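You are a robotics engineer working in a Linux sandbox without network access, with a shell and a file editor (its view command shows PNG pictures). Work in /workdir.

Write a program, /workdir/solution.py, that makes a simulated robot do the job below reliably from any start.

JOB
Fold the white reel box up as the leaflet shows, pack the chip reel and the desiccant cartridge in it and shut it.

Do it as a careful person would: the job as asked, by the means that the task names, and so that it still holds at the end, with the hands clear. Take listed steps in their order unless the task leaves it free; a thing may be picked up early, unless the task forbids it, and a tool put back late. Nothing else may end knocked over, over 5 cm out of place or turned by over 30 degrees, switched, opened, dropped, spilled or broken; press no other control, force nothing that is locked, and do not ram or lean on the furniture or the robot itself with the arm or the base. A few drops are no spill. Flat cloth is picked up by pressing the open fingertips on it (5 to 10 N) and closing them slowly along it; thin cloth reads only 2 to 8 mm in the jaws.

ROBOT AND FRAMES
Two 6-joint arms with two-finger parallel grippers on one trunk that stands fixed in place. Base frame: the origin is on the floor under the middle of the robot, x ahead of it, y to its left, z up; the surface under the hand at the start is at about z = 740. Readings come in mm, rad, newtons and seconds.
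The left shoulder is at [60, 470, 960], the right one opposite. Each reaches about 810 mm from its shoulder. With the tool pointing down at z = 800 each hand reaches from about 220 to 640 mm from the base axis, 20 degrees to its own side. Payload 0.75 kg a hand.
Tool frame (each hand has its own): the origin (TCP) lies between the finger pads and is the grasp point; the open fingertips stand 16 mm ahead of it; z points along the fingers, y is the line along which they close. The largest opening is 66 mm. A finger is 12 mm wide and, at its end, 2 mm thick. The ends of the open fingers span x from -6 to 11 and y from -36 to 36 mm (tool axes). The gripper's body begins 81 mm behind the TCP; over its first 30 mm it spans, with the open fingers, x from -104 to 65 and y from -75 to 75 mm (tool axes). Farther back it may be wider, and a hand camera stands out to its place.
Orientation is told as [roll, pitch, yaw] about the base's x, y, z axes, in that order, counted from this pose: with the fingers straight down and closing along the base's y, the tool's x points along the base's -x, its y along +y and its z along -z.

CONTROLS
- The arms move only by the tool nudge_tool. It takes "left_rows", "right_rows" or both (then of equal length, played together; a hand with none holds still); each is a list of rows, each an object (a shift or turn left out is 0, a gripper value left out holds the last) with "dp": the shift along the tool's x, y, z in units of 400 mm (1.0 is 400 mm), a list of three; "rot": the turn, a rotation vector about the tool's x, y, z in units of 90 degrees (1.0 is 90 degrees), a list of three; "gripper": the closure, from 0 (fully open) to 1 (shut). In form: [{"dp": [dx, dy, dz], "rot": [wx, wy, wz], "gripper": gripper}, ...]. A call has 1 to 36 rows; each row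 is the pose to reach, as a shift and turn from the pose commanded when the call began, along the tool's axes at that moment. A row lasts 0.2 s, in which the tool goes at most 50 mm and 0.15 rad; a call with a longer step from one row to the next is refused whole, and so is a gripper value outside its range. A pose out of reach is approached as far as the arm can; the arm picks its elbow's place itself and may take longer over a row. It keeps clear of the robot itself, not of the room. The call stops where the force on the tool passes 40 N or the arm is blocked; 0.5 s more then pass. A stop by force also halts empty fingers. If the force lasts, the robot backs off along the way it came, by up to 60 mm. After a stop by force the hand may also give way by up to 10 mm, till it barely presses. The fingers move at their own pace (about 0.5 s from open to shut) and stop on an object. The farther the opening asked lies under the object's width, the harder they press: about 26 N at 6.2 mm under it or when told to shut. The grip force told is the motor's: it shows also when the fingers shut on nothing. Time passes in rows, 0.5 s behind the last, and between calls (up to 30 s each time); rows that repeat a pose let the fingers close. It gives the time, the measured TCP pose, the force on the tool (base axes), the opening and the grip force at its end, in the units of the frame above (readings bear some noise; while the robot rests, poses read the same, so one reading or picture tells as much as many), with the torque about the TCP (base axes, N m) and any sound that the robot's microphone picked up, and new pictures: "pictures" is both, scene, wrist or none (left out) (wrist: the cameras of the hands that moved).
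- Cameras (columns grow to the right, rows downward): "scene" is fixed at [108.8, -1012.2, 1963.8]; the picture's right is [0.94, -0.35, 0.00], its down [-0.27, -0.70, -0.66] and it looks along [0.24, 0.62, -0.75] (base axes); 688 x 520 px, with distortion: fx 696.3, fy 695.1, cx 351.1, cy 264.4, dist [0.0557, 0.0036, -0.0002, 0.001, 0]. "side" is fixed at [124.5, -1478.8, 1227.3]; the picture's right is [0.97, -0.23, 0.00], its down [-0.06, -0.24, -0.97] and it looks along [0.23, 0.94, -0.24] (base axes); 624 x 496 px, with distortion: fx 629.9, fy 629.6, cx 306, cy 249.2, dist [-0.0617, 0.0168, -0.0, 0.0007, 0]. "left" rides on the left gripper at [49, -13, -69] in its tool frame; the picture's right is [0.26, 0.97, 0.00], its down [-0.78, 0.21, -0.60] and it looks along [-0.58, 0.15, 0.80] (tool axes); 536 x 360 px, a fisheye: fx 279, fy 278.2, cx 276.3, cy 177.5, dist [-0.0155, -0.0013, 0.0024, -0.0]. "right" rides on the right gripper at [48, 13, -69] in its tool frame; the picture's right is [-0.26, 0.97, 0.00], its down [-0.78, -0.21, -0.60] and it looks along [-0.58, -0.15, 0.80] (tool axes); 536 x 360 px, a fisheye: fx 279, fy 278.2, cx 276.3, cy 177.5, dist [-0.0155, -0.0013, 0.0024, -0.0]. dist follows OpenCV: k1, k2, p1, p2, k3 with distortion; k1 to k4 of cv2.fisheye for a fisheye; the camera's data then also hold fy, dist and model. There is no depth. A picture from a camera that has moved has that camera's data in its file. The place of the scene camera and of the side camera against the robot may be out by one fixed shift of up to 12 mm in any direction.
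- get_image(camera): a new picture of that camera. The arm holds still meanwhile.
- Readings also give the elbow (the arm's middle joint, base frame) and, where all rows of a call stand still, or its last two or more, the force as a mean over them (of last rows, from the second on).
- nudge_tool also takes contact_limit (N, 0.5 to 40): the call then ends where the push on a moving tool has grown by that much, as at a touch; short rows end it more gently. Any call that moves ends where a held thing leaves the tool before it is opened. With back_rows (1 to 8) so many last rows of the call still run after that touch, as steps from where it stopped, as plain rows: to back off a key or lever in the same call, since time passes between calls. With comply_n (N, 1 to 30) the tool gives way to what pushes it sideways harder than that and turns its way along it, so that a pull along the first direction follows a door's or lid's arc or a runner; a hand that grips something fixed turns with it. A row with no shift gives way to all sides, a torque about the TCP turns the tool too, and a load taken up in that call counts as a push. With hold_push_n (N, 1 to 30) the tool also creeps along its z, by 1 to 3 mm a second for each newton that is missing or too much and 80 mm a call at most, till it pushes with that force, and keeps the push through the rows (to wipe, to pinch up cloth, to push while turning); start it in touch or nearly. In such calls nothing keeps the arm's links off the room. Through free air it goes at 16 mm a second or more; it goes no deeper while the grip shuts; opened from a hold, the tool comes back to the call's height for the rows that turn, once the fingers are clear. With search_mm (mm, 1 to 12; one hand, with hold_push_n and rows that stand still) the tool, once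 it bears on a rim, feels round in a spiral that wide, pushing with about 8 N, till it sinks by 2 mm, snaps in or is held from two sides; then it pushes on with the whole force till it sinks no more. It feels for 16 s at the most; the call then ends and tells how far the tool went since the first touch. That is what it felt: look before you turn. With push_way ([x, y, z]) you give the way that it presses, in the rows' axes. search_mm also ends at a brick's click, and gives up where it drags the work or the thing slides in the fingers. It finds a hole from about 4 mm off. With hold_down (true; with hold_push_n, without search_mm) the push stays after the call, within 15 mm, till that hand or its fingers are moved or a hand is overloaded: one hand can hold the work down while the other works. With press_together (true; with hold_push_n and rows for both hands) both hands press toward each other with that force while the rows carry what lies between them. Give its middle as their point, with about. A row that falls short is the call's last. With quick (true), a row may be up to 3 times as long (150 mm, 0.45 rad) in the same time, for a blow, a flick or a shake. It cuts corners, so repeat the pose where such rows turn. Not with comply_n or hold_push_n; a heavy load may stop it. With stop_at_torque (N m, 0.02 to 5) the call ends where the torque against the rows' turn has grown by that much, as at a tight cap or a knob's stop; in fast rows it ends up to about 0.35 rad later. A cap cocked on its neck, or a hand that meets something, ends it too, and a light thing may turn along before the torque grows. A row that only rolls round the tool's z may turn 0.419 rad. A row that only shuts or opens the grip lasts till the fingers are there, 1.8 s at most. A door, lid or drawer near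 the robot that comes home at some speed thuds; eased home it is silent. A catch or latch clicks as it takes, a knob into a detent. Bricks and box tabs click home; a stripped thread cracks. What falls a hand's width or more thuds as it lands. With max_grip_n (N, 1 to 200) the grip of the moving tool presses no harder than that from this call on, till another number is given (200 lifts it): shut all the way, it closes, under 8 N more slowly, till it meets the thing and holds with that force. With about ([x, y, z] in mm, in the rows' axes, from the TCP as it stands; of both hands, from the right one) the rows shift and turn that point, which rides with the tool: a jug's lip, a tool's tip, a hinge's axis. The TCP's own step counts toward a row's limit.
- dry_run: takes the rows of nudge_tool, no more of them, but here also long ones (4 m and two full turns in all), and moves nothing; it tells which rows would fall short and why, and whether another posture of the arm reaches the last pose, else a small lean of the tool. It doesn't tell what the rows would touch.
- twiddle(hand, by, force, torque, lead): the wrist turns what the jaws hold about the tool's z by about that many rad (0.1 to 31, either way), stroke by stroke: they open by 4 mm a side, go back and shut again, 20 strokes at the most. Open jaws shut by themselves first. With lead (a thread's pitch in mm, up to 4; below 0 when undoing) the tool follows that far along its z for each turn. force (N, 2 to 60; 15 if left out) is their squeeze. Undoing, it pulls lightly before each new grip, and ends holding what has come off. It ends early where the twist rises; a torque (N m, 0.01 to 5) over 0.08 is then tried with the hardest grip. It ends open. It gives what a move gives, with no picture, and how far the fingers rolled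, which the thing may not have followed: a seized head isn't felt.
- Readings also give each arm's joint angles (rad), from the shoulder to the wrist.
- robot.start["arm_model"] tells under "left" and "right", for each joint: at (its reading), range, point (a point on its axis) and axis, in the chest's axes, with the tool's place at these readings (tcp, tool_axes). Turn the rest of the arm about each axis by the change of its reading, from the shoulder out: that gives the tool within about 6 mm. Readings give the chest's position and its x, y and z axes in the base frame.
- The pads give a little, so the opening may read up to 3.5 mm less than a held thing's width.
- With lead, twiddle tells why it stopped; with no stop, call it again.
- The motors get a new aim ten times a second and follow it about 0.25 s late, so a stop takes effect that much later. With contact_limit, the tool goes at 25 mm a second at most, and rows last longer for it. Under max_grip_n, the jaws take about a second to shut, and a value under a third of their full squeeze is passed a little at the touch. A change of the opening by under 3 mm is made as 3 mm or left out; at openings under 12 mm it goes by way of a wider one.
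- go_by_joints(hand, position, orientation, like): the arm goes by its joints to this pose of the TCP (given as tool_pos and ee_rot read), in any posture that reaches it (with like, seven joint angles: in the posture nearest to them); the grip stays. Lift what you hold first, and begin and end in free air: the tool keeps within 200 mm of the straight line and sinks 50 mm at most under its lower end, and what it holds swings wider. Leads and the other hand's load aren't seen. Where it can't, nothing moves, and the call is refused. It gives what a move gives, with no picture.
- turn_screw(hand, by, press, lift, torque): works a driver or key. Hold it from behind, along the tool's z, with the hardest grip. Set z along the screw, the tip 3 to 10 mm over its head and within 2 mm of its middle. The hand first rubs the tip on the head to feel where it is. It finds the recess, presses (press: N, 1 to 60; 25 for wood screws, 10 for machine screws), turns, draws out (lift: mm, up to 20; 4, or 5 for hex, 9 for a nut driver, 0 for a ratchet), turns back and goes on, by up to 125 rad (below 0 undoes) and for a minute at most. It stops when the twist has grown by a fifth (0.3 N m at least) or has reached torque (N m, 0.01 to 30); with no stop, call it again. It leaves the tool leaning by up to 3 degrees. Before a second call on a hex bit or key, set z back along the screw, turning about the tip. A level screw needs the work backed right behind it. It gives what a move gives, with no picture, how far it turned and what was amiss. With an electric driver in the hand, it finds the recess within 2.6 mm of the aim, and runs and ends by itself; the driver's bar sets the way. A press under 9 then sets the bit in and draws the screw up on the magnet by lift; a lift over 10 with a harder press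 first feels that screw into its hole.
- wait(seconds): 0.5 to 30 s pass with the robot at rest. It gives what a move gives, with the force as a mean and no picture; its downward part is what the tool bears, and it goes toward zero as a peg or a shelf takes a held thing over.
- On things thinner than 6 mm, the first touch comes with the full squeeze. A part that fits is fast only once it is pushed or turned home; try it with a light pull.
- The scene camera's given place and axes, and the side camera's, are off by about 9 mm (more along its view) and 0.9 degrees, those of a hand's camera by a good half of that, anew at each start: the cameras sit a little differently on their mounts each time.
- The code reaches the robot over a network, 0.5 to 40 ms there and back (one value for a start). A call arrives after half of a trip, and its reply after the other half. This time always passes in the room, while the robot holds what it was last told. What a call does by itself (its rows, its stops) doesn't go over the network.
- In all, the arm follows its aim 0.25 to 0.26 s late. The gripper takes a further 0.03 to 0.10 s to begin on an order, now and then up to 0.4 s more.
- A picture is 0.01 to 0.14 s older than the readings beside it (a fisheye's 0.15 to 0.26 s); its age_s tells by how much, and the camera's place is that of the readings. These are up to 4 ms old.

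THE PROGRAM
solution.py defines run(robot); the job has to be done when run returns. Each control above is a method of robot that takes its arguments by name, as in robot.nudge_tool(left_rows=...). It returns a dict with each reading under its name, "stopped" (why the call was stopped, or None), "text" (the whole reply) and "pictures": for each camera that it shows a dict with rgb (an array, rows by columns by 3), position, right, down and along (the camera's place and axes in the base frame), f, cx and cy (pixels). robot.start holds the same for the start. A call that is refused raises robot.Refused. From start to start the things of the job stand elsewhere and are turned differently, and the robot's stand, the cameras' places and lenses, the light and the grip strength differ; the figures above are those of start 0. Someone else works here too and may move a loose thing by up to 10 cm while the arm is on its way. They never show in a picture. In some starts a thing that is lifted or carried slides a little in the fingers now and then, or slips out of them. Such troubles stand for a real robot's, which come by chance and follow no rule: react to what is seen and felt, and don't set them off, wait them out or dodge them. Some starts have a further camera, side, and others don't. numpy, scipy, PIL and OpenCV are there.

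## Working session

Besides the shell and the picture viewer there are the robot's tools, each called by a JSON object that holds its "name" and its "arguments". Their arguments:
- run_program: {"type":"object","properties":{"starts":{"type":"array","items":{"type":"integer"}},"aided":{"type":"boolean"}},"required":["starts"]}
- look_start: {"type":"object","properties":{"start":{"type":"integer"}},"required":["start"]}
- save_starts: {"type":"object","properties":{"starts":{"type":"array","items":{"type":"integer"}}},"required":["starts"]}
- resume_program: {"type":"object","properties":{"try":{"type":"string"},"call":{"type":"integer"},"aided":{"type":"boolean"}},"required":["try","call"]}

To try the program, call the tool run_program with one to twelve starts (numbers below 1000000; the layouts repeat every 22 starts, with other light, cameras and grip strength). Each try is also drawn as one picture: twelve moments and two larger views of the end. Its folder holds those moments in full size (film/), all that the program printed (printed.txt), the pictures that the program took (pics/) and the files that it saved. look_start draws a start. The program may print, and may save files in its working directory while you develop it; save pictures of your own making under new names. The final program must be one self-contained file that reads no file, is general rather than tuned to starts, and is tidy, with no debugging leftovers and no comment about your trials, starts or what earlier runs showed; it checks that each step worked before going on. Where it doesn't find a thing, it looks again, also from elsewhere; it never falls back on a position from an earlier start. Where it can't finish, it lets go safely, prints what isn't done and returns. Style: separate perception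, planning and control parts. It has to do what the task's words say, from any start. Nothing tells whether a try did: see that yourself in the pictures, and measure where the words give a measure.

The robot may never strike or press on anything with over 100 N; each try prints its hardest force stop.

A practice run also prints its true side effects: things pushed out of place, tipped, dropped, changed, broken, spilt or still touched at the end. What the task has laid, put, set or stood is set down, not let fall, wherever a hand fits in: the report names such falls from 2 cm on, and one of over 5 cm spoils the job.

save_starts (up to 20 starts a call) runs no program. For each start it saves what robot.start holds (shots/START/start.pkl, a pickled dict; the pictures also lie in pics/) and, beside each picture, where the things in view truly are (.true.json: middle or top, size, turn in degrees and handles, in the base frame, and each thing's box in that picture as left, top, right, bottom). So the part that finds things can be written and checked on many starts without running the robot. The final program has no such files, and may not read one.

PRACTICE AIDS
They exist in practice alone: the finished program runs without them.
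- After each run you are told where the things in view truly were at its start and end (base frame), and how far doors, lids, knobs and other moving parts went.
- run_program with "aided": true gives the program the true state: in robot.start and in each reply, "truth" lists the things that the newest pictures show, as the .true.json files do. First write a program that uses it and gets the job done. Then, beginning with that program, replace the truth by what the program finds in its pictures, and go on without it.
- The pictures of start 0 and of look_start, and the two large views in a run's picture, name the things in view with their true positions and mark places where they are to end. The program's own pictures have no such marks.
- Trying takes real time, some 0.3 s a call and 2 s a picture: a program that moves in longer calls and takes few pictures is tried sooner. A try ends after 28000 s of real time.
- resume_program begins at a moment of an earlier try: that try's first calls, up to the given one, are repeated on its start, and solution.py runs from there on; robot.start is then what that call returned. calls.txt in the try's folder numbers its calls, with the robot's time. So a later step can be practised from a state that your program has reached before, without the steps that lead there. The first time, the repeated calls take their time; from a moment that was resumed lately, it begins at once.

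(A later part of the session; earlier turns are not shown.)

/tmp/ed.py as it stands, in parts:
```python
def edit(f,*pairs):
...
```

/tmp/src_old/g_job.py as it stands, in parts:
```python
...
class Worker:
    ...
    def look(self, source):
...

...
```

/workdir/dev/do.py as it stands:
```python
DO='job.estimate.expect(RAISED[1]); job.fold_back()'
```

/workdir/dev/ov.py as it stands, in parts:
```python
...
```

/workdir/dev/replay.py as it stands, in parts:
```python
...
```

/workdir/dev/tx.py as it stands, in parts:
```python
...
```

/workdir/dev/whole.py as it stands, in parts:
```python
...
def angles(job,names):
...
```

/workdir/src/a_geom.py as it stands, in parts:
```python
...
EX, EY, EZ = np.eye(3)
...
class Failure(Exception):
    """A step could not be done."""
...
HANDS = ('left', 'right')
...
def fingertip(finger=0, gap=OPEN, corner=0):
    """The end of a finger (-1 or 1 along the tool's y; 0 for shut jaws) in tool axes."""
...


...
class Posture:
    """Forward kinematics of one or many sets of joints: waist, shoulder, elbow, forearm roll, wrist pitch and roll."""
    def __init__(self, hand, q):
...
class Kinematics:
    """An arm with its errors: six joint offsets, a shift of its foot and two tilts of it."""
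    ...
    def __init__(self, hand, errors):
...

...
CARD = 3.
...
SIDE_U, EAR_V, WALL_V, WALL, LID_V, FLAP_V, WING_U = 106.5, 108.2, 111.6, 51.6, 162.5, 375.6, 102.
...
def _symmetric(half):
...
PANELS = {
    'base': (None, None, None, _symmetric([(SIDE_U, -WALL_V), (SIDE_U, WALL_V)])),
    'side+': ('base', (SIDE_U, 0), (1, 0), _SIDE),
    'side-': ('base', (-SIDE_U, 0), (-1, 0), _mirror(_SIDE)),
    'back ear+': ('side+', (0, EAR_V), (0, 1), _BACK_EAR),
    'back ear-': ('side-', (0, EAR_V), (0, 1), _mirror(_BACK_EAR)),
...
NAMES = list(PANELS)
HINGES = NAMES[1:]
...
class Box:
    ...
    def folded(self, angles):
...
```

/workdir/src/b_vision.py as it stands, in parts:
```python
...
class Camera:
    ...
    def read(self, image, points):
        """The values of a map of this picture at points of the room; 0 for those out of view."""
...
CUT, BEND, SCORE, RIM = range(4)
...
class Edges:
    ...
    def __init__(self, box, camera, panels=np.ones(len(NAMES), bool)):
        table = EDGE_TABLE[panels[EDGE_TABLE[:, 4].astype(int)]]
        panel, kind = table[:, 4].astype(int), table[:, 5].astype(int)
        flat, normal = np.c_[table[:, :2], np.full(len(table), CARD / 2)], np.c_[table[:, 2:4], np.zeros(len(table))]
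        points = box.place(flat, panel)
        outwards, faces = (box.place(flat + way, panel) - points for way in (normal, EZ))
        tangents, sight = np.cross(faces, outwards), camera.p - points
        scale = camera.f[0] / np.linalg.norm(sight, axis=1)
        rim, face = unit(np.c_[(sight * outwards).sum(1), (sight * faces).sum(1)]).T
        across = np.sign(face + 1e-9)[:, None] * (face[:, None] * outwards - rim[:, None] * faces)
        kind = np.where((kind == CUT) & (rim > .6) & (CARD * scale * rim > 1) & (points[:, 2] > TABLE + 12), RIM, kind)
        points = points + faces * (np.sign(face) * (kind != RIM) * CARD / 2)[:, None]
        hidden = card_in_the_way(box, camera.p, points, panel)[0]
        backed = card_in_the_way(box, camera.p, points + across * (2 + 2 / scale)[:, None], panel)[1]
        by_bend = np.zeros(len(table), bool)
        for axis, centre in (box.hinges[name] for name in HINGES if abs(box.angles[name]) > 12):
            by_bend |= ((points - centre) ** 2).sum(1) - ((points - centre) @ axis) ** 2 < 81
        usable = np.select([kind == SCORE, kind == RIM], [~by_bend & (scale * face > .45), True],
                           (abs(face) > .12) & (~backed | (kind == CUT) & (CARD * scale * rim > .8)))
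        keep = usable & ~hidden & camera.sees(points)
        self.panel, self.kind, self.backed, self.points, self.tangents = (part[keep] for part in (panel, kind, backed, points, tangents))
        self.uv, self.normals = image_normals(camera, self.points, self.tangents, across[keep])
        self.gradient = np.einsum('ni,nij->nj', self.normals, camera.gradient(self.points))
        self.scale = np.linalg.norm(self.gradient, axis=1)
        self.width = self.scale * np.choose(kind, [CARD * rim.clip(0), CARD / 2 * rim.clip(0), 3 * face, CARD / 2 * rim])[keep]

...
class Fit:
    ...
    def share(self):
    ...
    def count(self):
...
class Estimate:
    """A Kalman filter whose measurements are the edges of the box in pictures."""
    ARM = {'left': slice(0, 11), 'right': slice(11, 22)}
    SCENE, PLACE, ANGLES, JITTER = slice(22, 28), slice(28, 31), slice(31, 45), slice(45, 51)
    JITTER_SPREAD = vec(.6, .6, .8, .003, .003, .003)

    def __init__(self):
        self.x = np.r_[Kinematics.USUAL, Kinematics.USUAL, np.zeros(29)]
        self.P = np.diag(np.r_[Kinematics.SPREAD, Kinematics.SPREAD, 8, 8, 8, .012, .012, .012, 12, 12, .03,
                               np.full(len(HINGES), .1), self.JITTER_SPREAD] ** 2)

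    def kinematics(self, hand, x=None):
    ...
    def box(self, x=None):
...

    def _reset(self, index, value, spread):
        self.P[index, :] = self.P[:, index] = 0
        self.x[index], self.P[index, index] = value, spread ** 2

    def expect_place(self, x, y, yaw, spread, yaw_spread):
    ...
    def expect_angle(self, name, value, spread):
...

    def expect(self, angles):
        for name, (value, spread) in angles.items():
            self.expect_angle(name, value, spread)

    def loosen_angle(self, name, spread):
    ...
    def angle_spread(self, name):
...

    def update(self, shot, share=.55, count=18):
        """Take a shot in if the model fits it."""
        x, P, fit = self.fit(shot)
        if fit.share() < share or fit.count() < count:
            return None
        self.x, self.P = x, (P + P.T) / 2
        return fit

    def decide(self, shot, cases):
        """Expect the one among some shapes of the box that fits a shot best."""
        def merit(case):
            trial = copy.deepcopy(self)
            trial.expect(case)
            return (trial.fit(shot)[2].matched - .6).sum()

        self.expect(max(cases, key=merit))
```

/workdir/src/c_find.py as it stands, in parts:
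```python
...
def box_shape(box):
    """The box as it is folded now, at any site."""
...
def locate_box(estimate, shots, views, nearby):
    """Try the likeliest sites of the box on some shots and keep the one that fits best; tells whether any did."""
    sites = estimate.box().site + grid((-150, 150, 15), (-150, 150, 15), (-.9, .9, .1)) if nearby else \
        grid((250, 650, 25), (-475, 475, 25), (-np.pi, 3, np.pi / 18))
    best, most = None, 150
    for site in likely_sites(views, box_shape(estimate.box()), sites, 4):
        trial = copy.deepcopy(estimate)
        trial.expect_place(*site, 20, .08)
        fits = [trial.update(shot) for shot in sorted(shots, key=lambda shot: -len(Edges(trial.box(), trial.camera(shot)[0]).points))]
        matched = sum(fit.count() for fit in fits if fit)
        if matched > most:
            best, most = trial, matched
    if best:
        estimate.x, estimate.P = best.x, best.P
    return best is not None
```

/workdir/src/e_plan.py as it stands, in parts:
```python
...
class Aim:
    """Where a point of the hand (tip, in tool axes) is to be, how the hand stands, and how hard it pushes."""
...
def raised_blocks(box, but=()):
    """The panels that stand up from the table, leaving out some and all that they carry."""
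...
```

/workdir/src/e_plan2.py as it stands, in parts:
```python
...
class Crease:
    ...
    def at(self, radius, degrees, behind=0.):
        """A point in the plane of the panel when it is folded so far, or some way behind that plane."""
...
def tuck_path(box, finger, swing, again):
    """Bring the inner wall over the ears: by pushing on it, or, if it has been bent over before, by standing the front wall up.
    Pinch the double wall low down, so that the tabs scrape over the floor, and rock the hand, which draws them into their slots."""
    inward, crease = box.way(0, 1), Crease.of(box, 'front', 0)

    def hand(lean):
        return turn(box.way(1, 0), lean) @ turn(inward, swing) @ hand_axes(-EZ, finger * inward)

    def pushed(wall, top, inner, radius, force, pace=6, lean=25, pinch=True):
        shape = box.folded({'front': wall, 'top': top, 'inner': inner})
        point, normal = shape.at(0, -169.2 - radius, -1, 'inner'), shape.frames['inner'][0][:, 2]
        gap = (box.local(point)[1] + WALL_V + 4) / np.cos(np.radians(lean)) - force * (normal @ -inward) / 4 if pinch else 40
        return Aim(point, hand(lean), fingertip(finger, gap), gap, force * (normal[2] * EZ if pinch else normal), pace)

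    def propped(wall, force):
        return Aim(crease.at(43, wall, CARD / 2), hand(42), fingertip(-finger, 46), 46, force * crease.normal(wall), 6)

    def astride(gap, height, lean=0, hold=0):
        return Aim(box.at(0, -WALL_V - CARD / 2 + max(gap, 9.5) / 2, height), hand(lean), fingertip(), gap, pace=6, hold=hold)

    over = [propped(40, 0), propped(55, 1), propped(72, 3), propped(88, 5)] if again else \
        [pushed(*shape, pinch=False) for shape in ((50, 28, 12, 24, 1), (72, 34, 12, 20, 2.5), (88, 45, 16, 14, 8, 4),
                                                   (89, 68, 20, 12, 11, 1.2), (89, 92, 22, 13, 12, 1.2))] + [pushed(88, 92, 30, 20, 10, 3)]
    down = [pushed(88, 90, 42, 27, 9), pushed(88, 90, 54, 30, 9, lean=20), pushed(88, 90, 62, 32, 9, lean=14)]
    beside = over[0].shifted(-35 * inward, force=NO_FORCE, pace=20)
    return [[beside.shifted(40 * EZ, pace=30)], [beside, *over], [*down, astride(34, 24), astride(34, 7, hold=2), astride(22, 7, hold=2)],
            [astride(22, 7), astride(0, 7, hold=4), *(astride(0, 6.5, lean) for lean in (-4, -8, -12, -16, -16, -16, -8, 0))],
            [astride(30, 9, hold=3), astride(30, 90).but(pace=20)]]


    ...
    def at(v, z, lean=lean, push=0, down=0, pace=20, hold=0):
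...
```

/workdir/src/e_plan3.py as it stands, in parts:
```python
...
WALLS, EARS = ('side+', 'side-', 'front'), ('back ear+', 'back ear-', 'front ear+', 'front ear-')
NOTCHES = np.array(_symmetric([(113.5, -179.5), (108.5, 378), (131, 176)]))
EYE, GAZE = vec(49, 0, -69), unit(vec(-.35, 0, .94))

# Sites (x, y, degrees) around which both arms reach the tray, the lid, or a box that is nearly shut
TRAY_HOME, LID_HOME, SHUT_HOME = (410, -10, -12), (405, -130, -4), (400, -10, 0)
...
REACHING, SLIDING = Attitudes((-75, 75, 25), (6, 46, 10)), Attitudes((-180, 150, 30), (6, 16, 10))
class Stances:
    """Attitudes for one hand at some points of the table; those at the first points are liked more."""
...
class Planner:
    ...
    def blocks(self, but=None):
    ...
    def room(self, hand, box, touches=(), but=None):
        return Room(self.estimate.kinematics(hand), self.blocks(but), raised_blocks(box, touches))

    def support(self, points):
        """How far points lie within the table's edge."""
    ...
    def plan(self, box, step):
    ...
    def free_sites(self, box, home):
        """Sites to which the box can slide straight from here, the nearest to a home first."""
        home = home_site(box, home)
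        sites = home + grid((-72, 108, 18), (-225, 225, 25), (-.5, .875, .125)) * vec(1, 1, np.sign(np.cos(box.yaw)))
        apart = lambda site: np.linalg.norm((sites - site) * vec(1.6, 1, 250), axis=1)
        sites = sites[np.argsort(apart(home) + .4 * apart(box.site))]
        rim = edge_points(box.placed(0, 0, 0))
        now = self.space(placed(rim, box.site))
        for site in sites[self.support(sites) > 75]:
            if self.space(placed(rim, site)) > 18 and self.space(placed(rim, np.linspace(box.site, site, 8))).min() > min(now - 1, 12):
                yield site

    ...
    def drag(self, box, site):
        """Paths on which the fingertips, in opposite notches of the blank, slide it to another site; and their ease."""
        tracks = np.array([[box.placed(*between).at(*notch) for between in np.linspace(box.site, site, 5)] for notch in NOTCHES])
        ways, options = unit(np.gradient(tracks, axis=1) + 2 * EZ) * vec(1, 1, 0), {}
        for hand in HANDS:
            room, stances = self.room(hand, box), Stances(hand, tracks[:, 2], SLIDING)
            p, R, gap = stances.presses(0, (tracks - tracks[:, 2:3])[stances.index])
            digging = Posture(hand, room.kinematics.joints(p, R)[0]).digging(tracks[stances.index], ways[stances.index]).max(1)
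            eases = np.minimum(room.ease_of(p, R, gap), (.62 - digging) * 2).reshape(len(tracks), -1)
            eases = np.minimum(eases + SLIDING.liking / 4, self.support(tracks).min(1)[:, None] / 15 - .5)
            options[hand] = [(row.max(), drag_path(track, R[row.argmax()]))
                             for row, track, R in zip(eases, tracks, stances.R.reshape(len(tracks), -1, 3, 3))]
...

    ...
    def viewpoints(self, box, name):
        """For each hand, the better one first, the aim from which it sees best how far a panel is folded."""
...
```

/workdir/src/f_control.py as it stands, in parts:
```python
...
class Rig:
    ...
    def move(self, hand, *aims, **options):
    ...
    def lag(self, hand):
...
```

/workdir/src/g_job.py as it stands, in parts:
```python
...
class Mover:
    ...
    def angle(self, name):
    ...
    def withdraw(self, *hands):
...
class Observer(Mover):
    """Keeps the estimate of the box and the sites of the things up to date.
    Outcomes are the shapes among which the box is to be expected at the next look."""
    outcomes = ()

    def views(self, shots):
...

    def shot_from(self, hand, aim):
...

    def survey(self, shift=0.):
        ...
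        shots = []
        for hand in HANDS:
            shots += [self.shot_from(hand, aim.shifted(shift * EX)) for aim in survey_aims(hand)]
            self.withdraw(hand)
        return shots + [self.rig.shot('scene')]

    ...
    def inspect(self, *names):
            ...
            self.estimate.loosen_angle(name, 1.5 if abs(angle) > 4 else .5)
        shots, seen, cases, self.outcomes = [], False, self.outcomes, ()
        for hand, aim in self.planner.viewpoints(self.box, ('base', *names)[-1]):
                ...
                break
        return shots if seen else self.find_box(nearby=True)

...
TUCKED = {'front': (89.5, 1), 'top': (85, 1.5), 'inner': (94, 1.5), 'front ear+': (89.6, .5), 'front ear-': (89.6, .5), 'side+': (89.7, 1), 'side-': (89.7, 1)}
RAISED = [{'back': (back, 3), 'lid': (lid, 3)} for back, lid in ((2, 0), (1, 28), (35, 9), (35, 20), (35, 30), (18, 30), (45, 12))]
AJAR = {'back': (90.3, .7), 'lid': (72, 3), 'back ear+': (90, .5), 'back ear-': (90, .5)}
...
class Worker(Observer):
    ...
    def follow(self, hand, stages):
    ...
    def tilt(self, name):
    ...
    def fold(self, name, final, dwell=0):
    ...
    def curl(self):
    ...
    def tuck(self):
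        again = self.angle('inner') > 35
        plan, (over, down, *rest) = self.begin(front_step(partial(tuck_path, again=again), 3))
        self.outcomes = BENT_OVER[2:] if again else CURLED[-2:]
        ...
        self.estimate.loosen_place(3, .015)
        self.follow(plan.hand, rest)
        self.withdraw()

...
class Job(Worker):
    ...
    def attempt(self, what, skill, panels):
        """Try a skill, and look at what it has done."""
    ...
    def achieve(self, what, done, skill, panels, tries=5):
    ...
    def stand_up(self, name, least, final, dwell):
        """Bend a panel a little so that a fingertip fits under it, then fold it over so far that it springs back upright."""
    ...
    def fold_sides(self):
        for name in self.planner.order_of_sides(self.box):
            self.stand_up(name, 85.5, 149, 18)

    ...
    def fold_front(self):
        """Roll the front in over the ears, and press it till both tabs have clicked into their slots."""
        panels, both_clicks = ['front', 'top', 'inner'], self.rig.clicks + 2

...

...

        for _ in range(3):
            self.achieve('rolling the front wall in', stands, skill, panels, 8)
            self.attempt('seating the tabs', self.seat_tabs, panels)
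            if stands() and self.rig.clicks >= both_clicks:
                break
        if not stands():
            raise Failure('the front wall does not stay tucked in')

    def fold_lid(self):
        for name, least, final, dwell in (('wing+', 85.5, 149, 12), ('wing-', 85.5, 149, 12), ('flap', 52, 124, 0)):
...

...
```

{"name": "resume_program", "arguments": {"try": "100_start5", "call": 363, "aided": true}}

```text
start 5: the program ran to its end; ended at 910 s after 68 calls; force stops 0; side effects: none; picture: runs/103_start5/film.png
truly, at the start (base frame, mm): white reel box middle [474.0, -44.0, 741.0], turned 18.0 degrees; chip reel middle [617.0, -295.0, 835.0], turned 28.0 degrees; white reel box inside top [473.0, -43.0, 743.0], turned 18.0 degrees; desiccant cartridge middle [329.0, 446.0, 748.0], turned -167.0 degrees; white reel box left side middle [348.0, -85.0, 741.0], turned to 0.0 degrees (shut 90.0, open 0.0); white reel box left front ear middle [391.0, -216.0, 741.0], turned to 0.0 degrees (shut 90.0, open 0.0); white reel box left lid wing middle [272.0, 177.0, 741.0], turned to 0.0 degrees (shut 90.0, open 0.0); white reel box left back ear middle [305.0, 45.0, 741.0], turned to 0.0 degrees (shut 90.0, open 0.0); white reel box lid middle [390.0, 212.0, 741.0], turned to 0.0 degrees (shut 90.0, open 0.0); white reel box back wall middle [431.0, 86.0, 741.0], turned to -0.0 degrees (shut 90.0, open 0.0); white reel box front wall middle [516.0, -175.0, 741.0], turned to -0.0 degrees (shut 90.0, open 0.0); white reel box wall top middle [525.0, -202.0, 741.0], turned to -0.0 degrees (shut 90.0, open 0.0); white reel box lid flap middle [350.0, 333.0, 741.0], turned to 0.0 degrees (shut 90.0, open 0.0); white reel box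 inner wall middle [534.0, -229.0, 741.0], turned to 0.0 degrees (shut 90.0, open 0.0); white reel box right lid wing middle [505.0, 253.0, 741.0], turned to 0.0 degrees (shut 90.0, open 0.0); white reel box right back ear middle [556.0, 127.0, 741.0], turned to 0.0 degrees (shut 90.0, open 0.0)
truly, at the end (base frame, mm): white reel box middle [429.0, -7.0, 742.0], turned -11.0 degrees; chip reel middle [617.0, -295.0, 835.0], turned 28.0 degrees; white reel box inside top [430.0, -6.0, 743.0], turned -11.0 degrees; desiccant cartridge middle [322.0, 560.0, 748.0], turned 180.0 degrees; white reel box left lid wing middle [362.0, 284.0, 742.0], turned to 1.3 degrees (shut 90.0, open 0.0); white reel box lid flap middle [506.0, 382.0, 742.0], turned to 0.0 degrees (shut 90.0, open 0.0); white reel box lid middle [481.0, 257.0, 741.0], turned to 0.1 degrees (shut 90.0, open 0.0); white reel box wall top middle [409.0, -114.0, 794.0], turned to 69.8 degrees (shut 90.0, open 0.0); white reel box front wall middle [408.0, -117.0, 767.0], turned to 89.8 degrees (shut 90.0, open 0.0); white reel box left back ear middle [374.0, 117.0, 767.0], turned to 83.3 degrees (shut 90.0, open 0.0); reel holder middle [615.0, -296.0, 761.0], turned -62.0 degrees; white reel box inner wall middle [409.0, -110.0, 770.0], turned to 108.5 degrees (shut 90.0, open 0.0); white reel box left front ear middle [333.0, -99.0, 767.0], turned to 89.6 degrees (shut 90.0, open 0.0); white reel box right lid wing middle [602.0, 237.0, 742.0], turned to 1.3 degrees (shut 90.0, open 0.0); white reel box back wall middle [456.0, 127.0, 742.0], turned to -0.1 degrees (shut 90.0, open 0.0); white reel box right back ear middle [527.0, 86.0, 767.0], turned to 85.7 degrees (shut 90.0, open 0.0)
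truly, parts that move: white reel box left side turns from 90 (shut) to 0 (open) degrees: 0 at the start, 0 to 151.8 on the way, 89.9 at the end; white reel box left front ear turns from 90 (shut) to 0 (open) degrees: 0 at the start, -48.7 to 148.7 on the way, 89.6 at the end; white reel box left lid wing turns from 90 (shut) to 0 (open) degrees: 0 at the start, 0 to 3.2 on the way, 1.3 at the end; white reel box left back ear turns from 90 (shut) to 0 (open) degrees: 0 at the start, -48.6 to 141.4 on the way, 83.3 at the end; white reel box lid turns from 90 (shut) to 0 (open) degrees: 0 at the start, -2.2 to 4.3 on the way, 0.1 at the end; white reel box back wall turns from 90 (shut) to 0 (open) degrees: -0 at the start, -3.7 to 11.2 on the way, -0.1 at the end; white reel box front wall turns from 90 (shut) to 0 (open) degrees: -0 at the start, -0 to 90.9 on the way, 89.8 at the end; white reel box wall top turns from 90 (shut) to 0 (open) degrees: -0 at the start, -0 to 98.2 on the way, 69.8 at the end
```

```bash
cd /workdir && dev/pk 40
```

```text
0 47 30 2 89 89 88 87 at [-184 70] lag [-1 1 1] w40 F [3 0 3] [-0 -4 18] c0
1 53 30 2 89 89 88 87 at [-149 70] lag [0 0 1] w40 F [-6 -5 2] [0 -2 19] c0
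2 74 32 2 89 89 88 88 at [-119 75] lag [0 0 1] w40 F [-8 -6 2] [0 -3 19] c0
3 90 46 3 89 89 90 90 at [-100 64] lag [1 1 3] w40 F [-6 -8 7] [2 -4 18] c0
4 90 76 6 89 89 90 90 at [-96 56] lag [1 1 2] w41 F [-2 -3 13] [1 -4 19] c0
5 90 98 9 90 90 90 90 at [-96 50] lag [1 3 -0] w41 F [-0 0 18] [2 -4 18] c0
6 90 98 15 90 90 90 90 at [-89 46] lag [1 0 -1] w30 F [-4 -4 14] [-1 -2 20] c0
0 90 98 26 90 90 90 90 at [-82 39] lag [0 -2 -1] w34 F [0 0 10] [-0 -3 20] c0
1 90 98 40 90 90 90 90 at [-84 31] lag [1 -3 -0] w30 F [-4 -2 7] [1 -3 20] c0
2 90 98 52 90 90 90 90 at [-86 26] lag [2 -3 1] w26 F [-3 -3 1] [-5 5 1] c0
3 88 92 39 90 90 90 90 at [-91 32] lag [-2 -5 -8] w35 F [-8 -9 3] [-6 4 2] c0
4 89 97 47 90 90 90 90 at [-90 18] lag [-4 -6 -11] w35 F [-6 -7 7] [-5 5 2] c0
5 89 95 65 90 90 90 90 at [-94 17] lag [-2 -9 -10] w21 F [7 8 -2] [-1 -2 19] c0
0 89 94 67 90 90 90 90 at [-94 17] lag [-2 -8 -10] w21 F [6 8 0] [9 -1 1] c0
1 89 93 68 90 90 90 90 at [-100 17] lag [-0 -8 -10] w21 F [8 10 -1] [8 -1 2] c0
2 89 93 68 90 90 90 90 at [-102 17] lag [-1 -6 -10] w22 F [-9 -10 14] [8 -2 1] c0
3 90 88 73 90 90 90 90 at [-102 16] lag [-1 -6 -10] w22 F [-9 -8 12] [9 -2 2] c0
4 91 86 75 90 90 92 92 at [-102 15] lag [-1 -6 -9] w25 F [-10 -11 12] [9 -1 2] c0
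5 91 85 77 90 90 92 92 at [-103 14] lag [-1 -5 -8] w28 F [-12 -12 11] [8 -1 1] c0
6 91 76 91 90 90 92 92 at [-105 14] lag [-1 -4 -8] w25 F [-1 -2 12] [8 -2 4] c0
7 91 76 92 90 90 92 92 at [-105 14] lag [-1 -4 -8] w25 F [-1 -2 12] [8 -1 2] c0
8 90 70 110 90 89 90 90 at [-105 14] lag [-2 -4 -8] w9 F [9 9 -0] [9 -2 2] c0
9 90 70 110 90 89 90 90 at [-104 14] lag [-2 -4 -7] w8 F [9 10 -0] [9 -1 1] c0
0 90 70 108 90 89 90 90 at [-99 9] lag [2 1 0] w30 F [-8 -8 3] [8 -1 2] c0
1 90 70 108 90 89 90 90 at [-98 89] lag [0 -1 1] w30 F [0 0 -5] [8 -2 2] c0
```

```bash
cd /workdir && cat > dev/lag.py <<'E'
# usage: lag.py RUN_startN from to : aim minus actual after each move
exec(open('/workdir/dev/lib.py').read())
_,L=pickle.load(open(f'/workdir/runs/{sys.argv[1]}/rec.pkl','rb'))
print(*['#%d%s z%.0f %s'%(l['n'],l['h'][0],l['z']-740,(Posture(l['h'],l['q']).p-Posture(l['h'],l['meas']).p).round().astype(int)) for l in L if int(sys.argv[2])<=l['n']<=int(sys.argv[3])],sep=' | ')
E
python3 dev/lag.py 100_start5 372 379; python3 dev/lag.py 100_start6 351 358;  python3 dev/lag.py 100_start7 356 363; python3 dev/lag.py 100_start4 330 337; python3 dev/lag.py 100_start1 361 368; python3 dev/lag.py 100_start0 408 416; python3 dev/tx.py 100_start0 408 416; python3 dev/lag.py 100_start0 433 440;  python3 dev/lag.py 100_start5 384 392
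```

```text
#372r z111 [-1  0  1] | #374r z45 [ 1  0 -1] | #375r z7 [-1 -3 -3] | #376l z38 [ 2 -2  4] | #377l z320 [-1  0  1] | #378r z6 [-3 -2 -5] | #379r z90 [0 0 0]
#351r z111 [0 0 0] | #353r z45 [1 2 1] | #354r z7 [-3  2 -2] | #355l z38 [-1 -2 -1] | #356l z320 [-2 -3  1] | #357r z6 [-1  0 -1] | #358r z90 [ 1 -2  0]
#356r z111 [ 1 -1  0] | #358r z45 [1 3 3] | #359r z7 [-3  2 -3] | #360l z38 [ 3 -4  4] | #361l z320 [-1 -2  4] | #362r z6 [-2 -2 -3] | #363r z90 [ 1 -1  0]
#330r z111 [0 1 1] | #332r z45 [0 2 0] | #333r z7 [-3 -1 -2] | #334l z38 [ 1 -2  1] | #335l z320 [-1  0  1] | #336r z6 [-1 -1 -2] | #337r z90 [ 0 -1  1]
#361r z111 [-1 -1 -1] | #363r z45 [ 2  0 -1] | #364r z7 [-2 -1 -3] | #365l z39 [2 0 1] | #366l z320 [ 1 -1  2] | #367r z6 [-2 -2 -3] | #368r z90 [-1 -1  1]
#408r z111 [-1  0 -1] | #410r z45 [-2 -1  1] | #411r z7 [-3 -1 -5] | #412l z38 [-1 -1 -1] | #413l z320 [-2 -2  2] | #414r z6 [-1 -1 -4] | #415r z90 [ 0  0 -1] | #416r z320 [0 0 0]
408 {right: 2} w 39.8 p [384.9, -213.9, 859.0] F [8.1, 3.9, -2.9]  
409 {right: 36} w 41.3 p [391.8, -126.5, 796.9] F [-3.8, -0.4, 18.3]  
410 {right: 3} w 30.0 p [393.7, -112.9, 793.6] F [-0.4, 0.4, 10.8]  
411 {right: 16} w 24.6 p [394.2, -107.9, 767.9] F [8.2, 8.3, -6.1]  
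412 {left: 4} w 24.6 p [393.5, -107.3, 768.1] F [6.7, 7.5, -4.3]  
413 {left: 15} w 24.6 p [393.5, -107.4, 768.1] F [7.3, 6.8, -4.4]  
414 {right: 17} w 8.2 p [391.9, -114.0, 766.6] F [9.4, 8.8, -3.7]  
415 {right: 10} w 30.4 p [391.1, -106.3, 847.3] F [1.1, 1.0, -6.8]  
416 {right: 18} w 65.9 p [390.5, -371.9, 1076.6] F [7.8, 1.2, 4.0]  
#433r z68 [0 1 0] | #434r z44 [-1  1 -2] | #435r z7 [-2  0 -2] | #436l z38 [ 1  1 -1] | #437l z320 [ 0 -1  4] | #438r z6 [-2  0 -1] | #439r z90 [-1 -2 -2] | #440r z320 [-1  1  0]
#384r z320 [-1  0  0] | #385r z95 [1 0 0] | #388r z55 [ 1  1 -2] | #389r z95 [0 0 1] | #390r z320 [-2  1  1] | #391r z9 [ 2 -2  2]
```

```bash
cd /workdir && python3 dev/tx.py 100_start6 672 708 right;  python3 dev/tx.py 100_start6 678 708 left | grep left; python3 dev/lag.py 100_start6 676 690; grep -A1 close_lid runs/100_start6/log.txt | cut -c1-120 | head -4; python3 dev/ov.py "100_6:114,115,116" 1 3
```

```text
672 {left: 26} w 66.0 p [385.6, -375.5, 1073.3] F [7.9, 0.5, 2.1]  
673 {left: 13} w 66.0 p [385.5, -375.3, 1073.4] F [8.0, 1.2, 0.7]  
674 {right: 10} w 66.0 p [395.1, -162.2, 807.2] F [3.1, 0.6, 3.1]  
677 {right: 2} w 50.2 p [395.0, -162.1, 805.6] F [-2.6, -0.4, 3.0]  
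678 {right: 6} w 50.2 p [397.2, -135.9, 784.5] F [-6.7, -4.7, 4.0]  
679 {left: 36} w 50.2 p [397.2, -135.9, 784.5] F [-6.2, -4.0, 3.7]  
680 {left: 6} w 50.2 p [397.2, -135.9, 784.4] F [-6.6, -4.5, 3.7]  
681 {right: 8} w 66.0 p [397.6, -186.3, 844.3] F [0.2, 0.3, -5.8]  
684 {right: 16} w 50.2 p [401.2, -117.2, 840.1] F [-6.5, -10.7, 3.8]  
685 {left: 6} w 50.2 p [402.5, -117.6, 840.0] F [-6.4, -11.6, 4.0]  
686 {right: 11} w 50.2 p [406.6, -124.5, 807.0] F [0.3, -9.9, 10.1]  
687 {right: 13} w 66.0 p [395.7, -183.9, 846.8] F [6.5, 4.0, -4.4]  
688 {right: 16} w 50.2 p [399.6, -79.2, 847.2] F [-3.9, -1.7, 0.4]  stopped in row 13
689 {left: 10} w 50.2 p [399.6, -79.5, 847.1] F [-3.5, -2.6, -0.5]  
690 {right: 10} w 66.0 p [401.9, -79.7, 916.4] F [0.5, 0.4, -5.7]  
691 {left: 11} w 66.0 p [401.8, -79.9, 916.4] F [-0.2, 1.7, -6.0]  
693 {right: 11} w 66.0 p [385.7, -378.9, 1079.4] F [7.7, 0.4, 1.6]  
695 {right: 10} w 66.0 p [387.8, -85.7, 970.9] F [-7.2, -7.1, -1.9]  
698 {right: 10} w 66.0 p [386.0, -378.7, 1070.3] F [9.3, 1.4, 2.1]  
699 {left: 13} w 66.0 p [385.9, -378.7, 1070.2] F [7.1, 1.7, 2.5]  
700 {right: 10} w 66.0 p [395.4, -155.5, 806.2] F [1.6, 1.3, 3.8]  
703 {right: 2} w 50.2 p [395.5, -157.7, 804.0] F [3.1, 2.3, -3.3]  
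704 {right: 6} w 50.2 p [397.2, -133.3, 782.5] F [-6.3, -3.8, 3.5]  
705 {left: 33} w 50.2 p [405.4, -142.2, 781.2] F [-1.1, -2.2, 1.2]  stopped in row 24
706 {right: 10} w 66.0 p [405.8, -175.7, 837.0] F [8.3, 4.1, -4.7]  
707 {left: 10} w 66.0 p [405.4, -176.1, 836.7] F [6.9, 3.5, -5.0]  
708 {left: 12} w 66.0 p [405.4, -176.1, 836.7] F [6.9, 3.3, -5.7]  
679 {left: 36} w 66.0 p [410.3, 98.1, 823.3] F [-6.3, 5.3, 6.0]  
680 {left: 6} w 65.7 p [410.7, 81.1, 810.1] F [-9.1, 9.1, 3.4]  
685 {left: 6} w 66.0 p [410.1, 79.2, 805.3] F [-17.4, 20.0, 22.8]  
689 {left: 10} w 65.7 p [426.7, 101.9, 869.1] F [2.5, -1.4, -6.0]  
691 {left: 11} w 65.7 p [387.4, 375.3, 1079.4] F [8.3, 0.0, 1.9]  
699 {left: 13} w 65.7 p [410.0, 212.9, 941.2] F [2.0, -0.6, 2.6]  
705 {left: 33} w 66.0 p [424.6, 85.2, 870.7] F [6.9, -4.1, 0.3]  stopped in row 24
707 {left: 10} w 65.7 p [429.7, 108.7, 932.8] F [0.6, -1.0, -5.5]  
708 {left: 12} w 65.7 p [385.6, 374.6, 1078.5] F [9.2, -1.8, 2.2]  
#677r z60 [2 1 3] | #678r z36 [-1  1  0] | #680l z74 [-2 -5  2] | #681r z95 [1 1 1] | #684r z87 [-2  0 -3] | #685l z61 [-2 -5 -6] | #686r z57 [-8  9  1] | #687r z95 [ 3 -1 -1] | #689l z121 [-3  2 -9] | #690r z152 [-2  0 -9]
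#672 t1694 close_lid  r114:0.80 {0.76 r l26 E(0,2,0.1)} r115:0.86 <STOP stopped in row 13 (right hand): the force on the
   => lid=44~2/48.4 E(-0,4,0.2)[403 -11 y-1 ] OFF inner 97/85 OFF lid 44/48 r116:0.90
#698 t1751 close_lid  r117:0.82 {0.73 r l26 E(0,3,0.1)} <STOP stopped in row 24 (left hand): the force on the to> !!stop
   => lid=48~2/50.9 E(1,4,0.3)[413 -20 y-2 ] OFF inner 96/86 l118:0.94
```

View /workdir/v/a.png

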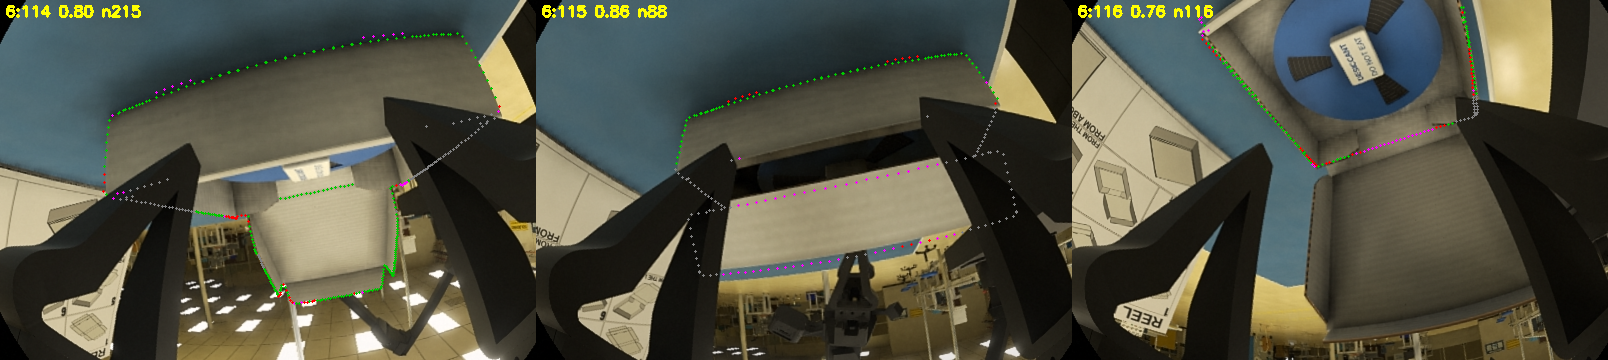

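```bash
cd /workdir && cat dev/ed.py && cat > /tmp/e.py <<'E'
exec(open('/workdir/dev/ed.py').read())
edit('b_vision.py',
"""        by_bend = np.zeros(len(table), bool)
        for axis, centre in (box.hinges[name] for name in HINGES if abs(box.angles[name]) > 12):
            by_bend |= ((points - centre) ** 2).sum(1) - ((points - centre) @ axis) ** 2 < 81
""","""        by_bend = np.zeros(len(table), bool)
        for name, (axis, centre) in box.hinges.items():
            squares = ((points - centre) ** 2).sum(1) - ((points - centre) @ axis) ** 2
            by_bend |= (squares < 81) & (abs(box.angles[name]) > 12)
            hidden |= (squares < 9) & (kind == BEND) & (panels[NAMES.index(name)] != panels[NAMES.index(PANELS[name][0])])
""",
'''    """A Kalman filter whose measurements are the edges of the box in pictures."""
''','''    """A Kalman filter whose measurements are the edges of the box in pictures.
    Outcomes are shapes (angles and their spreads) among which the next picture has to decide."""
''',
"""    def __init__(self):
        self.x = np.r_[Kinematics.USUAL, Kinematics.USUAL, np.zeros(29)]
""","""    def __init__(self):
        self.x, self.outcomes = np.r_[Kinematics.USUAL, Kinematics.USUAL, np.zeros(29)], ()
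""",
"""    def expect(self, angles):
        for name, (value, spread) in angles.items():
            self.expect_angle(name, value, spread)
""",'''    def expect(self, *outcomes):
        """Expect one of some shapes, most likely the first."""
        self.outcomes = outcomes if len(outcomes) > 1 else ()
        for name, (value, spread) in outcomes[0].items():
            self.expect_angle(name, value, spread)
''',
("    def update(self, shot","        self.expect(max(cases, key=merit))\n"),'''    def update(self, shot, share=.55, count=18):
        """Take a shot in if the model fits it. A box far from its expected place has been moved, which says nothing about the arms."""
        trial, (x, P, fit) = max(((trial, trial.fit(shot)) for trial in self._trials()), key=lambda tried: (tried[1][2].matched - .6).sum())
        if (((x - self.x) ** 2 / np.diag(trial.P))[self.PLACE] > 5).any():
            trial.expect_place(*x[self.PLACE], 8, .03)
            x, P, fit = trial.fit(shot)
        if fit.share() < share or fit.count() < count:
            return None
        self.x, self.P, self.outcomes = x, (P + P.T) / 2, ()
        return fit

    def _trials(self):
        for outcome in self.outcomes or [{}]:
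            trial = copy.deepcopy(self)
            trial.expect(outcome)
            yield trial
''')
E
python3 /tmp/e.py; tail -30 src/b_vision.py; grep -n "hinges" src/a_geom.py
```

```text
def edit(f,*pairs):
    p='/workdir/'+f; s=open(p).read()
    for a,b in zip(pairs[::2],pairs[1::2]):
        if isinstance(a,tuple):
            i=s.index(a[0]); j=s.index(a[1],i+1); s=s[:i]+b+s[j:]
        else:
            assert s.count(a)==1,(s.count(a),a); s=s.replace(a,b)
    open(p,'w').write(s)
        in doubt count only after a scan has found them."""
        self.x[self.JITTER] = self.P[self.JITTER, :] = self.P[:, self.JITTER] = 0
        self.P[self.JITTER, self.JITTER] = np.diag(self.JITTER_SPREAD ** 2)
        loose = np.array([self.angle_spread(name) > 3.2 for name in HINGES])
        x, doubt = self._search(shot, ~CARRIES[:, loose].any(1))
        x = self._refine(shot, x, ~CARRIES[:, loose].any(1), (12, 8, 6, 4) if doubt > 2.5 and shot.q is not None else (6, 4))[0]
        for i in np.flatnonzero(loose):
            angle = self._scan(shot, x, HINGES[i]) if (CARRIES[i + 1] & loose).sum() == 1 else None
            if angle is not None:
                x[self.ANGLES.start + i], loose[i] = angle, False
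        return self._refine(shot, x, ~CARRIES[:, loose].any(1), (3, 3))

    def update(self, shot, share=.55, count=18):
        """Take a shot in if the model fits it."""
        x, P, fit = self.fit(shot)
        if fit.share() < share or fit.count() < count:
            return None
        self.x, self.P = x, (P + P.T) / 2
        return fit

    def decide(self, shot, cases):
        """Expect the one among some shapes of the box that fits a shot best."""
        def merit(case):
            trial = copy.deepcopy(self)
            trial.expect(case)
            return (trial.fit(shot)[2].matched - .6).sum()

        self.expect(max(cases, key=merit))


249:    """The box at one place, with its hinges at given angles."""
254:        self.frames, self.hinges = {'base': (self.R, self.origin)}, {}
261:            self.hinges[name] = (R @ axis, t + R @ centre)Traceback (most recent call last):
  File "/tmp/e.py", line 2, in <module>
    edit('b_vision.py',
    ~~~~^^^^^^^^^^^^^^^
    """        by_bend = np.zeros(len(table), bool)
    ^^^^^^^^^^^^^^^^^^^^^^^^^^^^^^^^^^^^^^^^^^^^^^^
    ...<41 lines>...
                yield trial
                ^^^^^^^^^^^
    ''')
    ^^^^
  File "<string>", line 2, in edit
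FileNotFoundError: [Errno 2] No such file or directory: '/workdir/b_vision.py'
```

```bash
cd /workdir && cat > /tmp/e.py <<'E'
exec(open('/workdir/dev/ed.py').read())
s=open('src/b_vision.py').read(); i=s.index("    def update(self, shot")
open('src/b_vision.py','w').write(s[:i]+'''    def _fit_outcome(self, shot, outcome):
        """A box far from its expected place has been moved, which says nothing about the arms' errors."""
        trial = copy.deepcopy(self)
        trial.expect(outcome)
        x, P, fit = trial.fit(shot)
        if ((x - trial.x) ** 2 < 5 * np.diag(trial.P))[self.PLACE].all():
            return x, P, fit
        trial.expect_place(*x[self.PLACE], 8, .03)
        return trial.fit(shot)

    def update(self, shot, share=.55, count=18):
        """Take a shot in if the model fits it."""
        x, P, fit = max((self._fit_outcome(shot, outcome) for outcome in self.outcomes or [{}]), key=lambda found: (found[2].matched - .6).sum())
        if fit.share() < share or fit.count() < count:
            return None
        self.x, self.P, self.outcomes = x, (P + P.T) / 2, ()
        return fit


''')
edit('src/b_vision.py',
"""        for axis, centre in (box.hinges[name] for name in HINGES if abs(box.angles[name]) > 12):
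            by_bend |= ((points - centre) ** 2).sum(1) - ((points - centre) @ axis) ** 2 < 81
""","""        for name, (axis, centre) in box.hinges.items():
            squares = ((points - centre) ** 2).sum(1) - ((points - centre) @ axis) ** 2
            by_bend |= (squares < 81) & (abs(box.angles[name]) > 12)
            hidden |= (squares < 9) & (kind == BEND) & (panels[NAMES.index(name)] != panels[NAMES.index(PANELS[name][0])])
""",
'''    """A Kalman filter whose measurements are the edges of the box in pictures."""
''','''    """A Kalman filter whose measurements are the edges of the box in pictures.
    Outcomes are sets of angles with their spreads, the likeliest first, among which the next picture decides."""
''',
"self.x = np.r_[Kinematics.USUAL, Kinematics.USUAL, np.zeros(29)]","self.x, self.outcomes = np.r_[Kinematics.USUAL, Kinematics.USUAL, np.zeros(29)], ()",
"    def _reset(self, index",'''    def shapes(self, box):
        """The shapes that a box may have until the next picture."""
        return [box.folded({name: angle for name, (angle, _) in outcome.items()}) for outcome in self.outcomes] or [box]

    def _reset(self, index''')
edit('src/c_find.py',"box_shape(estimate.box())","box_shape(estimate.shapes(estimate.box())[0])","estimate.x, estimate.P = best.x, best.P","estimate.x, estimate.P, estimate.outcomes = best.x, best.P, ()")
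edit('src/e_plan3.py',"self.blocks(but), raised_blocks(box, touches))","self.blocks(but), sum((raised_blocks(shape, touches) for shape in self.estimate.shapes(box)), []))",
"NOTCHES = np.array(_symmetric([(113.5, -179.5), (108.5, 378), (131, 176)]))\n",
"",
"# Sites (x, y, degrees)","""# Notches (u, v) of the blank in which a fingertip can push it, and the way that each is open without a hold from the opposite one
NOTCHES = np.array(_symmetric([(113.5, -179.5), (108.5, 378), (131, 176)]))
ESCAPES = np.array(_symmetric([(0, 0), (.93, -.37), (0, 0)]))

# Sites (x, y, degrees)""",
"""        for hand in HANDS:
            room, stances = self.room(hand, box), Stances(hand, tracks[:, 2], SLIDING)
""","""        tracks += ways * np.linspace(0, 4, 5)[:, None]
        holds = np.minimum(self.support(tracks).min(1) / 15 - .5, 1 - 6 * ((ways @ box.R)[..., :2] * ESCAPES[:, None]).sum(2).max(1))
        for hand in HANDS:
            room, stances = self.room(hand, box), Stances(hand, tracks[:, 2], SLIDING)
""","self.support(tracks).min(1)[:, None] / 15 - .5)","holds[:, None])",
"""        for site in sites[self.support(sites) > 75]:""","""        for site in sites[(self.support(sites) > 75) & (apart(box.site) > 12)]:""")
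s=open('src/g_job.py').read().replace('self.outcomes = ','self.estimate.outcomes = '); open('src/g_job.py','w').write(s)
edit('src/g_job.py',
'''up to date.
    Outcomes are the shapes among which the box is to be expected at the next look."""
    outcomes = ()
''','''up to date."""
''',
("        shots, seen, cases, ","        return shots if seen"),"""        shots, seen = [], False
        for hand, aim in self.planner.viewpoints(self.estimate.shapes(self.box)[0], ('base', *names)[-1]):
            with suppress(Unreachable):
                shots.append(self.shot_from(hand, aim))
                seen = self.estimate.update(shots[-1], .6, 50) or seen
            self.withdraw(hand)
            if seen and all(self.estimate.angle_spread(name) < 2.5 for name in names):
                break
""",
"((2, 0), (1, 28), (35, 9), (35, 20), (35, 30), (18, 30), (45, 12))","((35, 9), (26, 6), (44, 12), (35, 20), (35, 30), (18, 30), (1, 28), (2, 0))",
"self.stand_up(name, 85.5, 149, 18)","self.stand_up(name, 88, 151, 18)")
E
python3 /tmp/e.py; grep -n "_symmetric" -A3 src/a_geom.py | head; sed -i 's/x,P,f=est.fit(s\[.shot.\])/x,P,f=est._fit_outcome(s["shot"],{})/' dev/replay.py; time python3 dev/replay.py 100_6 100_21 100_18 100_5
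```

```text
205:def _symmetric(half):
206-    return half + _mirror(half)
207-
208-
--
217:    'base': (None, None, None, _symmetric([(SIDE_U, -WALL_V), (SIDE_U, WALL_V)])),
218-    'side+': ('base', (SIDE_U, 0), (1, 0), _SIDE),
219-    'side-': ('base', (-SIDE_U, 0), (-1, 0), _mirror(_SIDE)),
220-    'back ear+': ('side+', (0, EAR_V), (0, 1), _BACK_EAR),
--
100_start6 n107 share 0.83 sd [0.7 0.9 0.2]
  30:0.74/125(-4,0,-0) 51:0.43/78(-0,0,0) 56:0.84/140(6,3,0) 57:0.90/142(4,2,-0) 58:0.52/96(0,-1,0) 78:0.65/15(1,1,0) 79:0.50/15(2,0,0) 88:0.15/26(-1,-13,-7) 89:0.10/17(-1,-14,-7) 100:0.22/26(-1,-8,1) 104:0.09/14(-2,-4,-0) 108:0.39/18(0,-1,-0) 110:0.33/13(-0,-1,-0) 116:0.76/116(-3,-4,-2)
100_start21 n81 share 0.86 sd [0.9 0.8 0.2]
  57:0.47/104(0,-1,-0) 62:0.79/211(5,2,0) 63:0.83/185(3,0,0) 64:0.60/112(3,-1,1) 72:0.84/158(3,1,-0) 86:0.78/168(3,2,-0)
100_start18 n47 share 0.87 sd [1.6 0.4 0.2]
  9:0.86/274(-11,3,1) 10:0.91/137(-12,3,1) 11:0.98/128(-13,3,1) 12:0.83/209(-13,3,1) 13:0.76/38(-14,2,1) 14:0.96/92(-13,3,1) 15:0.77/102(-13,3,1) 16:0.89/143(-13,3,1) 18:0.94/202(-12,2,1) 19:0.98/113(-13,1,1) 20:0.94/204(-11,3,1) 21:0.93/199(-9,2,1) 22:0.94/195(-8,2,0) 23:0.93/157(-8,2,1) 24:0.94/192(-7,2,0) 25:0.93/194(-6,1,0) 26:0.92/181(-5,2,0) 27:0.93/185(-4,1,-0) 28:0.94/153(-5,1,0) 29:0.92/182(-3,1,-0) 44:0.68/128(4,-1,-0) 45:0.77/179(5,-1,-0) 46:0.80/181(5,-1,-0) 47:0.82/115(5,0,-0) 48:0.88/161(5,-1,-0) 49:0.88/164(6,-1,-0) 50:0.81/148(6,-1,-0) 51:0.80/139(6,-1,-0) 52:0.95/127(6,-1,-0) 53:0.84/142(6,-2,-0) 54:0.88/100(6,-2,0) 55:0.89/101(6,-3,0) 56:0.97/127(5,-1,-1)
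100_start5 n98 share 0.81 sd [0.6 0.9 0.2]
  18:0.29/62(-36,-8,-14) 19:0.06/9(5,-16,-18) 59:0.44/96(1,1,-0) 60:0.52/61(-1,-1,-0) 65:0.53/130(0,-2,0) 74:0.38/23(-1,0,-0) 76:0.40/23(-1,0,-0) 88:0.71/10(1,1,-0) 90:0.77/10(-0,0,-0) 91:0.77/10(1,-0,0) 93:0.77/10(0,-1,0) 94:0.79/11(1,-1,0) 96:0.80/12(-0,-2,0) 101:0.41/14(-0,-1,0) 105:0.61/20(0,0,0) 107:0.55/34(0,0,-0) 109:0.65/11(-0,-1,-0) 110:0.65/11(-0,-0,-0)
real	0m46.026s
user	1m8.909s
sys	0m1.002s
```

```bash
cd /workdir && cat > /tmp/e.py <<'E'
exec(open('/workdir/dev/ed.py').read())
edit('src/e_plan2.py',
"""    def astride(gap, height, lean=0, hold=0):
        return Aim(box.at(0, -WALL_V - CARD / 2 + max(gap, 9.5) / 2, height), hand(lean), fingertip(), gap, pace=6, hold=hold)
""","""    def astride(gap, height, lean=0, press=0, hold=0):
        return Aim(box.at(0, -WALL_V - CARD / 2 + max(gap, 9.5) / 2, height), hand(lean), fingertip(), gap, -press * EZ, 6, hold)
""",
"""[beside, *over], [*down, astride(34, 24), astride(34, 7, hold=2), astride(22, 7, hold=2)],
            [astride(22, 7), astride(0, 7, hold=4),""","""[beside, *over],
            [*down, astride(36, 22, press=5), astride(36, 7, press=6, hold=2), astride(22, 7, press=4, hold=2)],
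            [astride(22, 7, press=2, hold=2), astride(0, 7, press=2, hold=4),""")
edit('src/g_job.py',
"plan, (over, down, *rest) =","plan, (over, down, pinch, leave) =",
"""        self.follow(plan.hand, rest)
""","""        for _ in range(3):
            self.rig.move(plan.hand, *pinch)
            if self.rig.clicks >= 2:
                break
        self.rig.move(plan.hand, *leave)
""",
("        panels, both_clicks =","    def fold_lid"),'''        panels = ['front', 'top', 'inner']

        def stands():
            return self.angle('front') > 84 and self.angle('top') + self.angle('inner') > 165

        def skill():
            if self.angle('front') < 5:
                return self.tilt('front')
            if self.angle('front') < 35:
                return self.curl()
            if not stands():
                self.rig.clicks = 0
                for side in WALLS[:2]:
                    if self.angle(side) < 88:
                        self.fold(side, 97)
            self.tuck()

        for _ in range(3):
            self.achieve('rolling the front wall in', lambda: stands() and self.rig.clicks >= 2, skill, panels, 8)
            self.attempt('seating the tabs', self.seat_tabs, panels)
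            if stands():
                return
        raise Failure('the front wall does not stay tucked in')

''')
E
python3 /tmp/e.py; cat dev/t2.py; echo "DO='job.estimate.outcomes=(); job.tuck()'" > dev/do.py; dev/mk "free whole do t2" 100_start5 363
```

```text
def trial(robot,job):
    DEV['job']=job; exec(DO)
call 363
```

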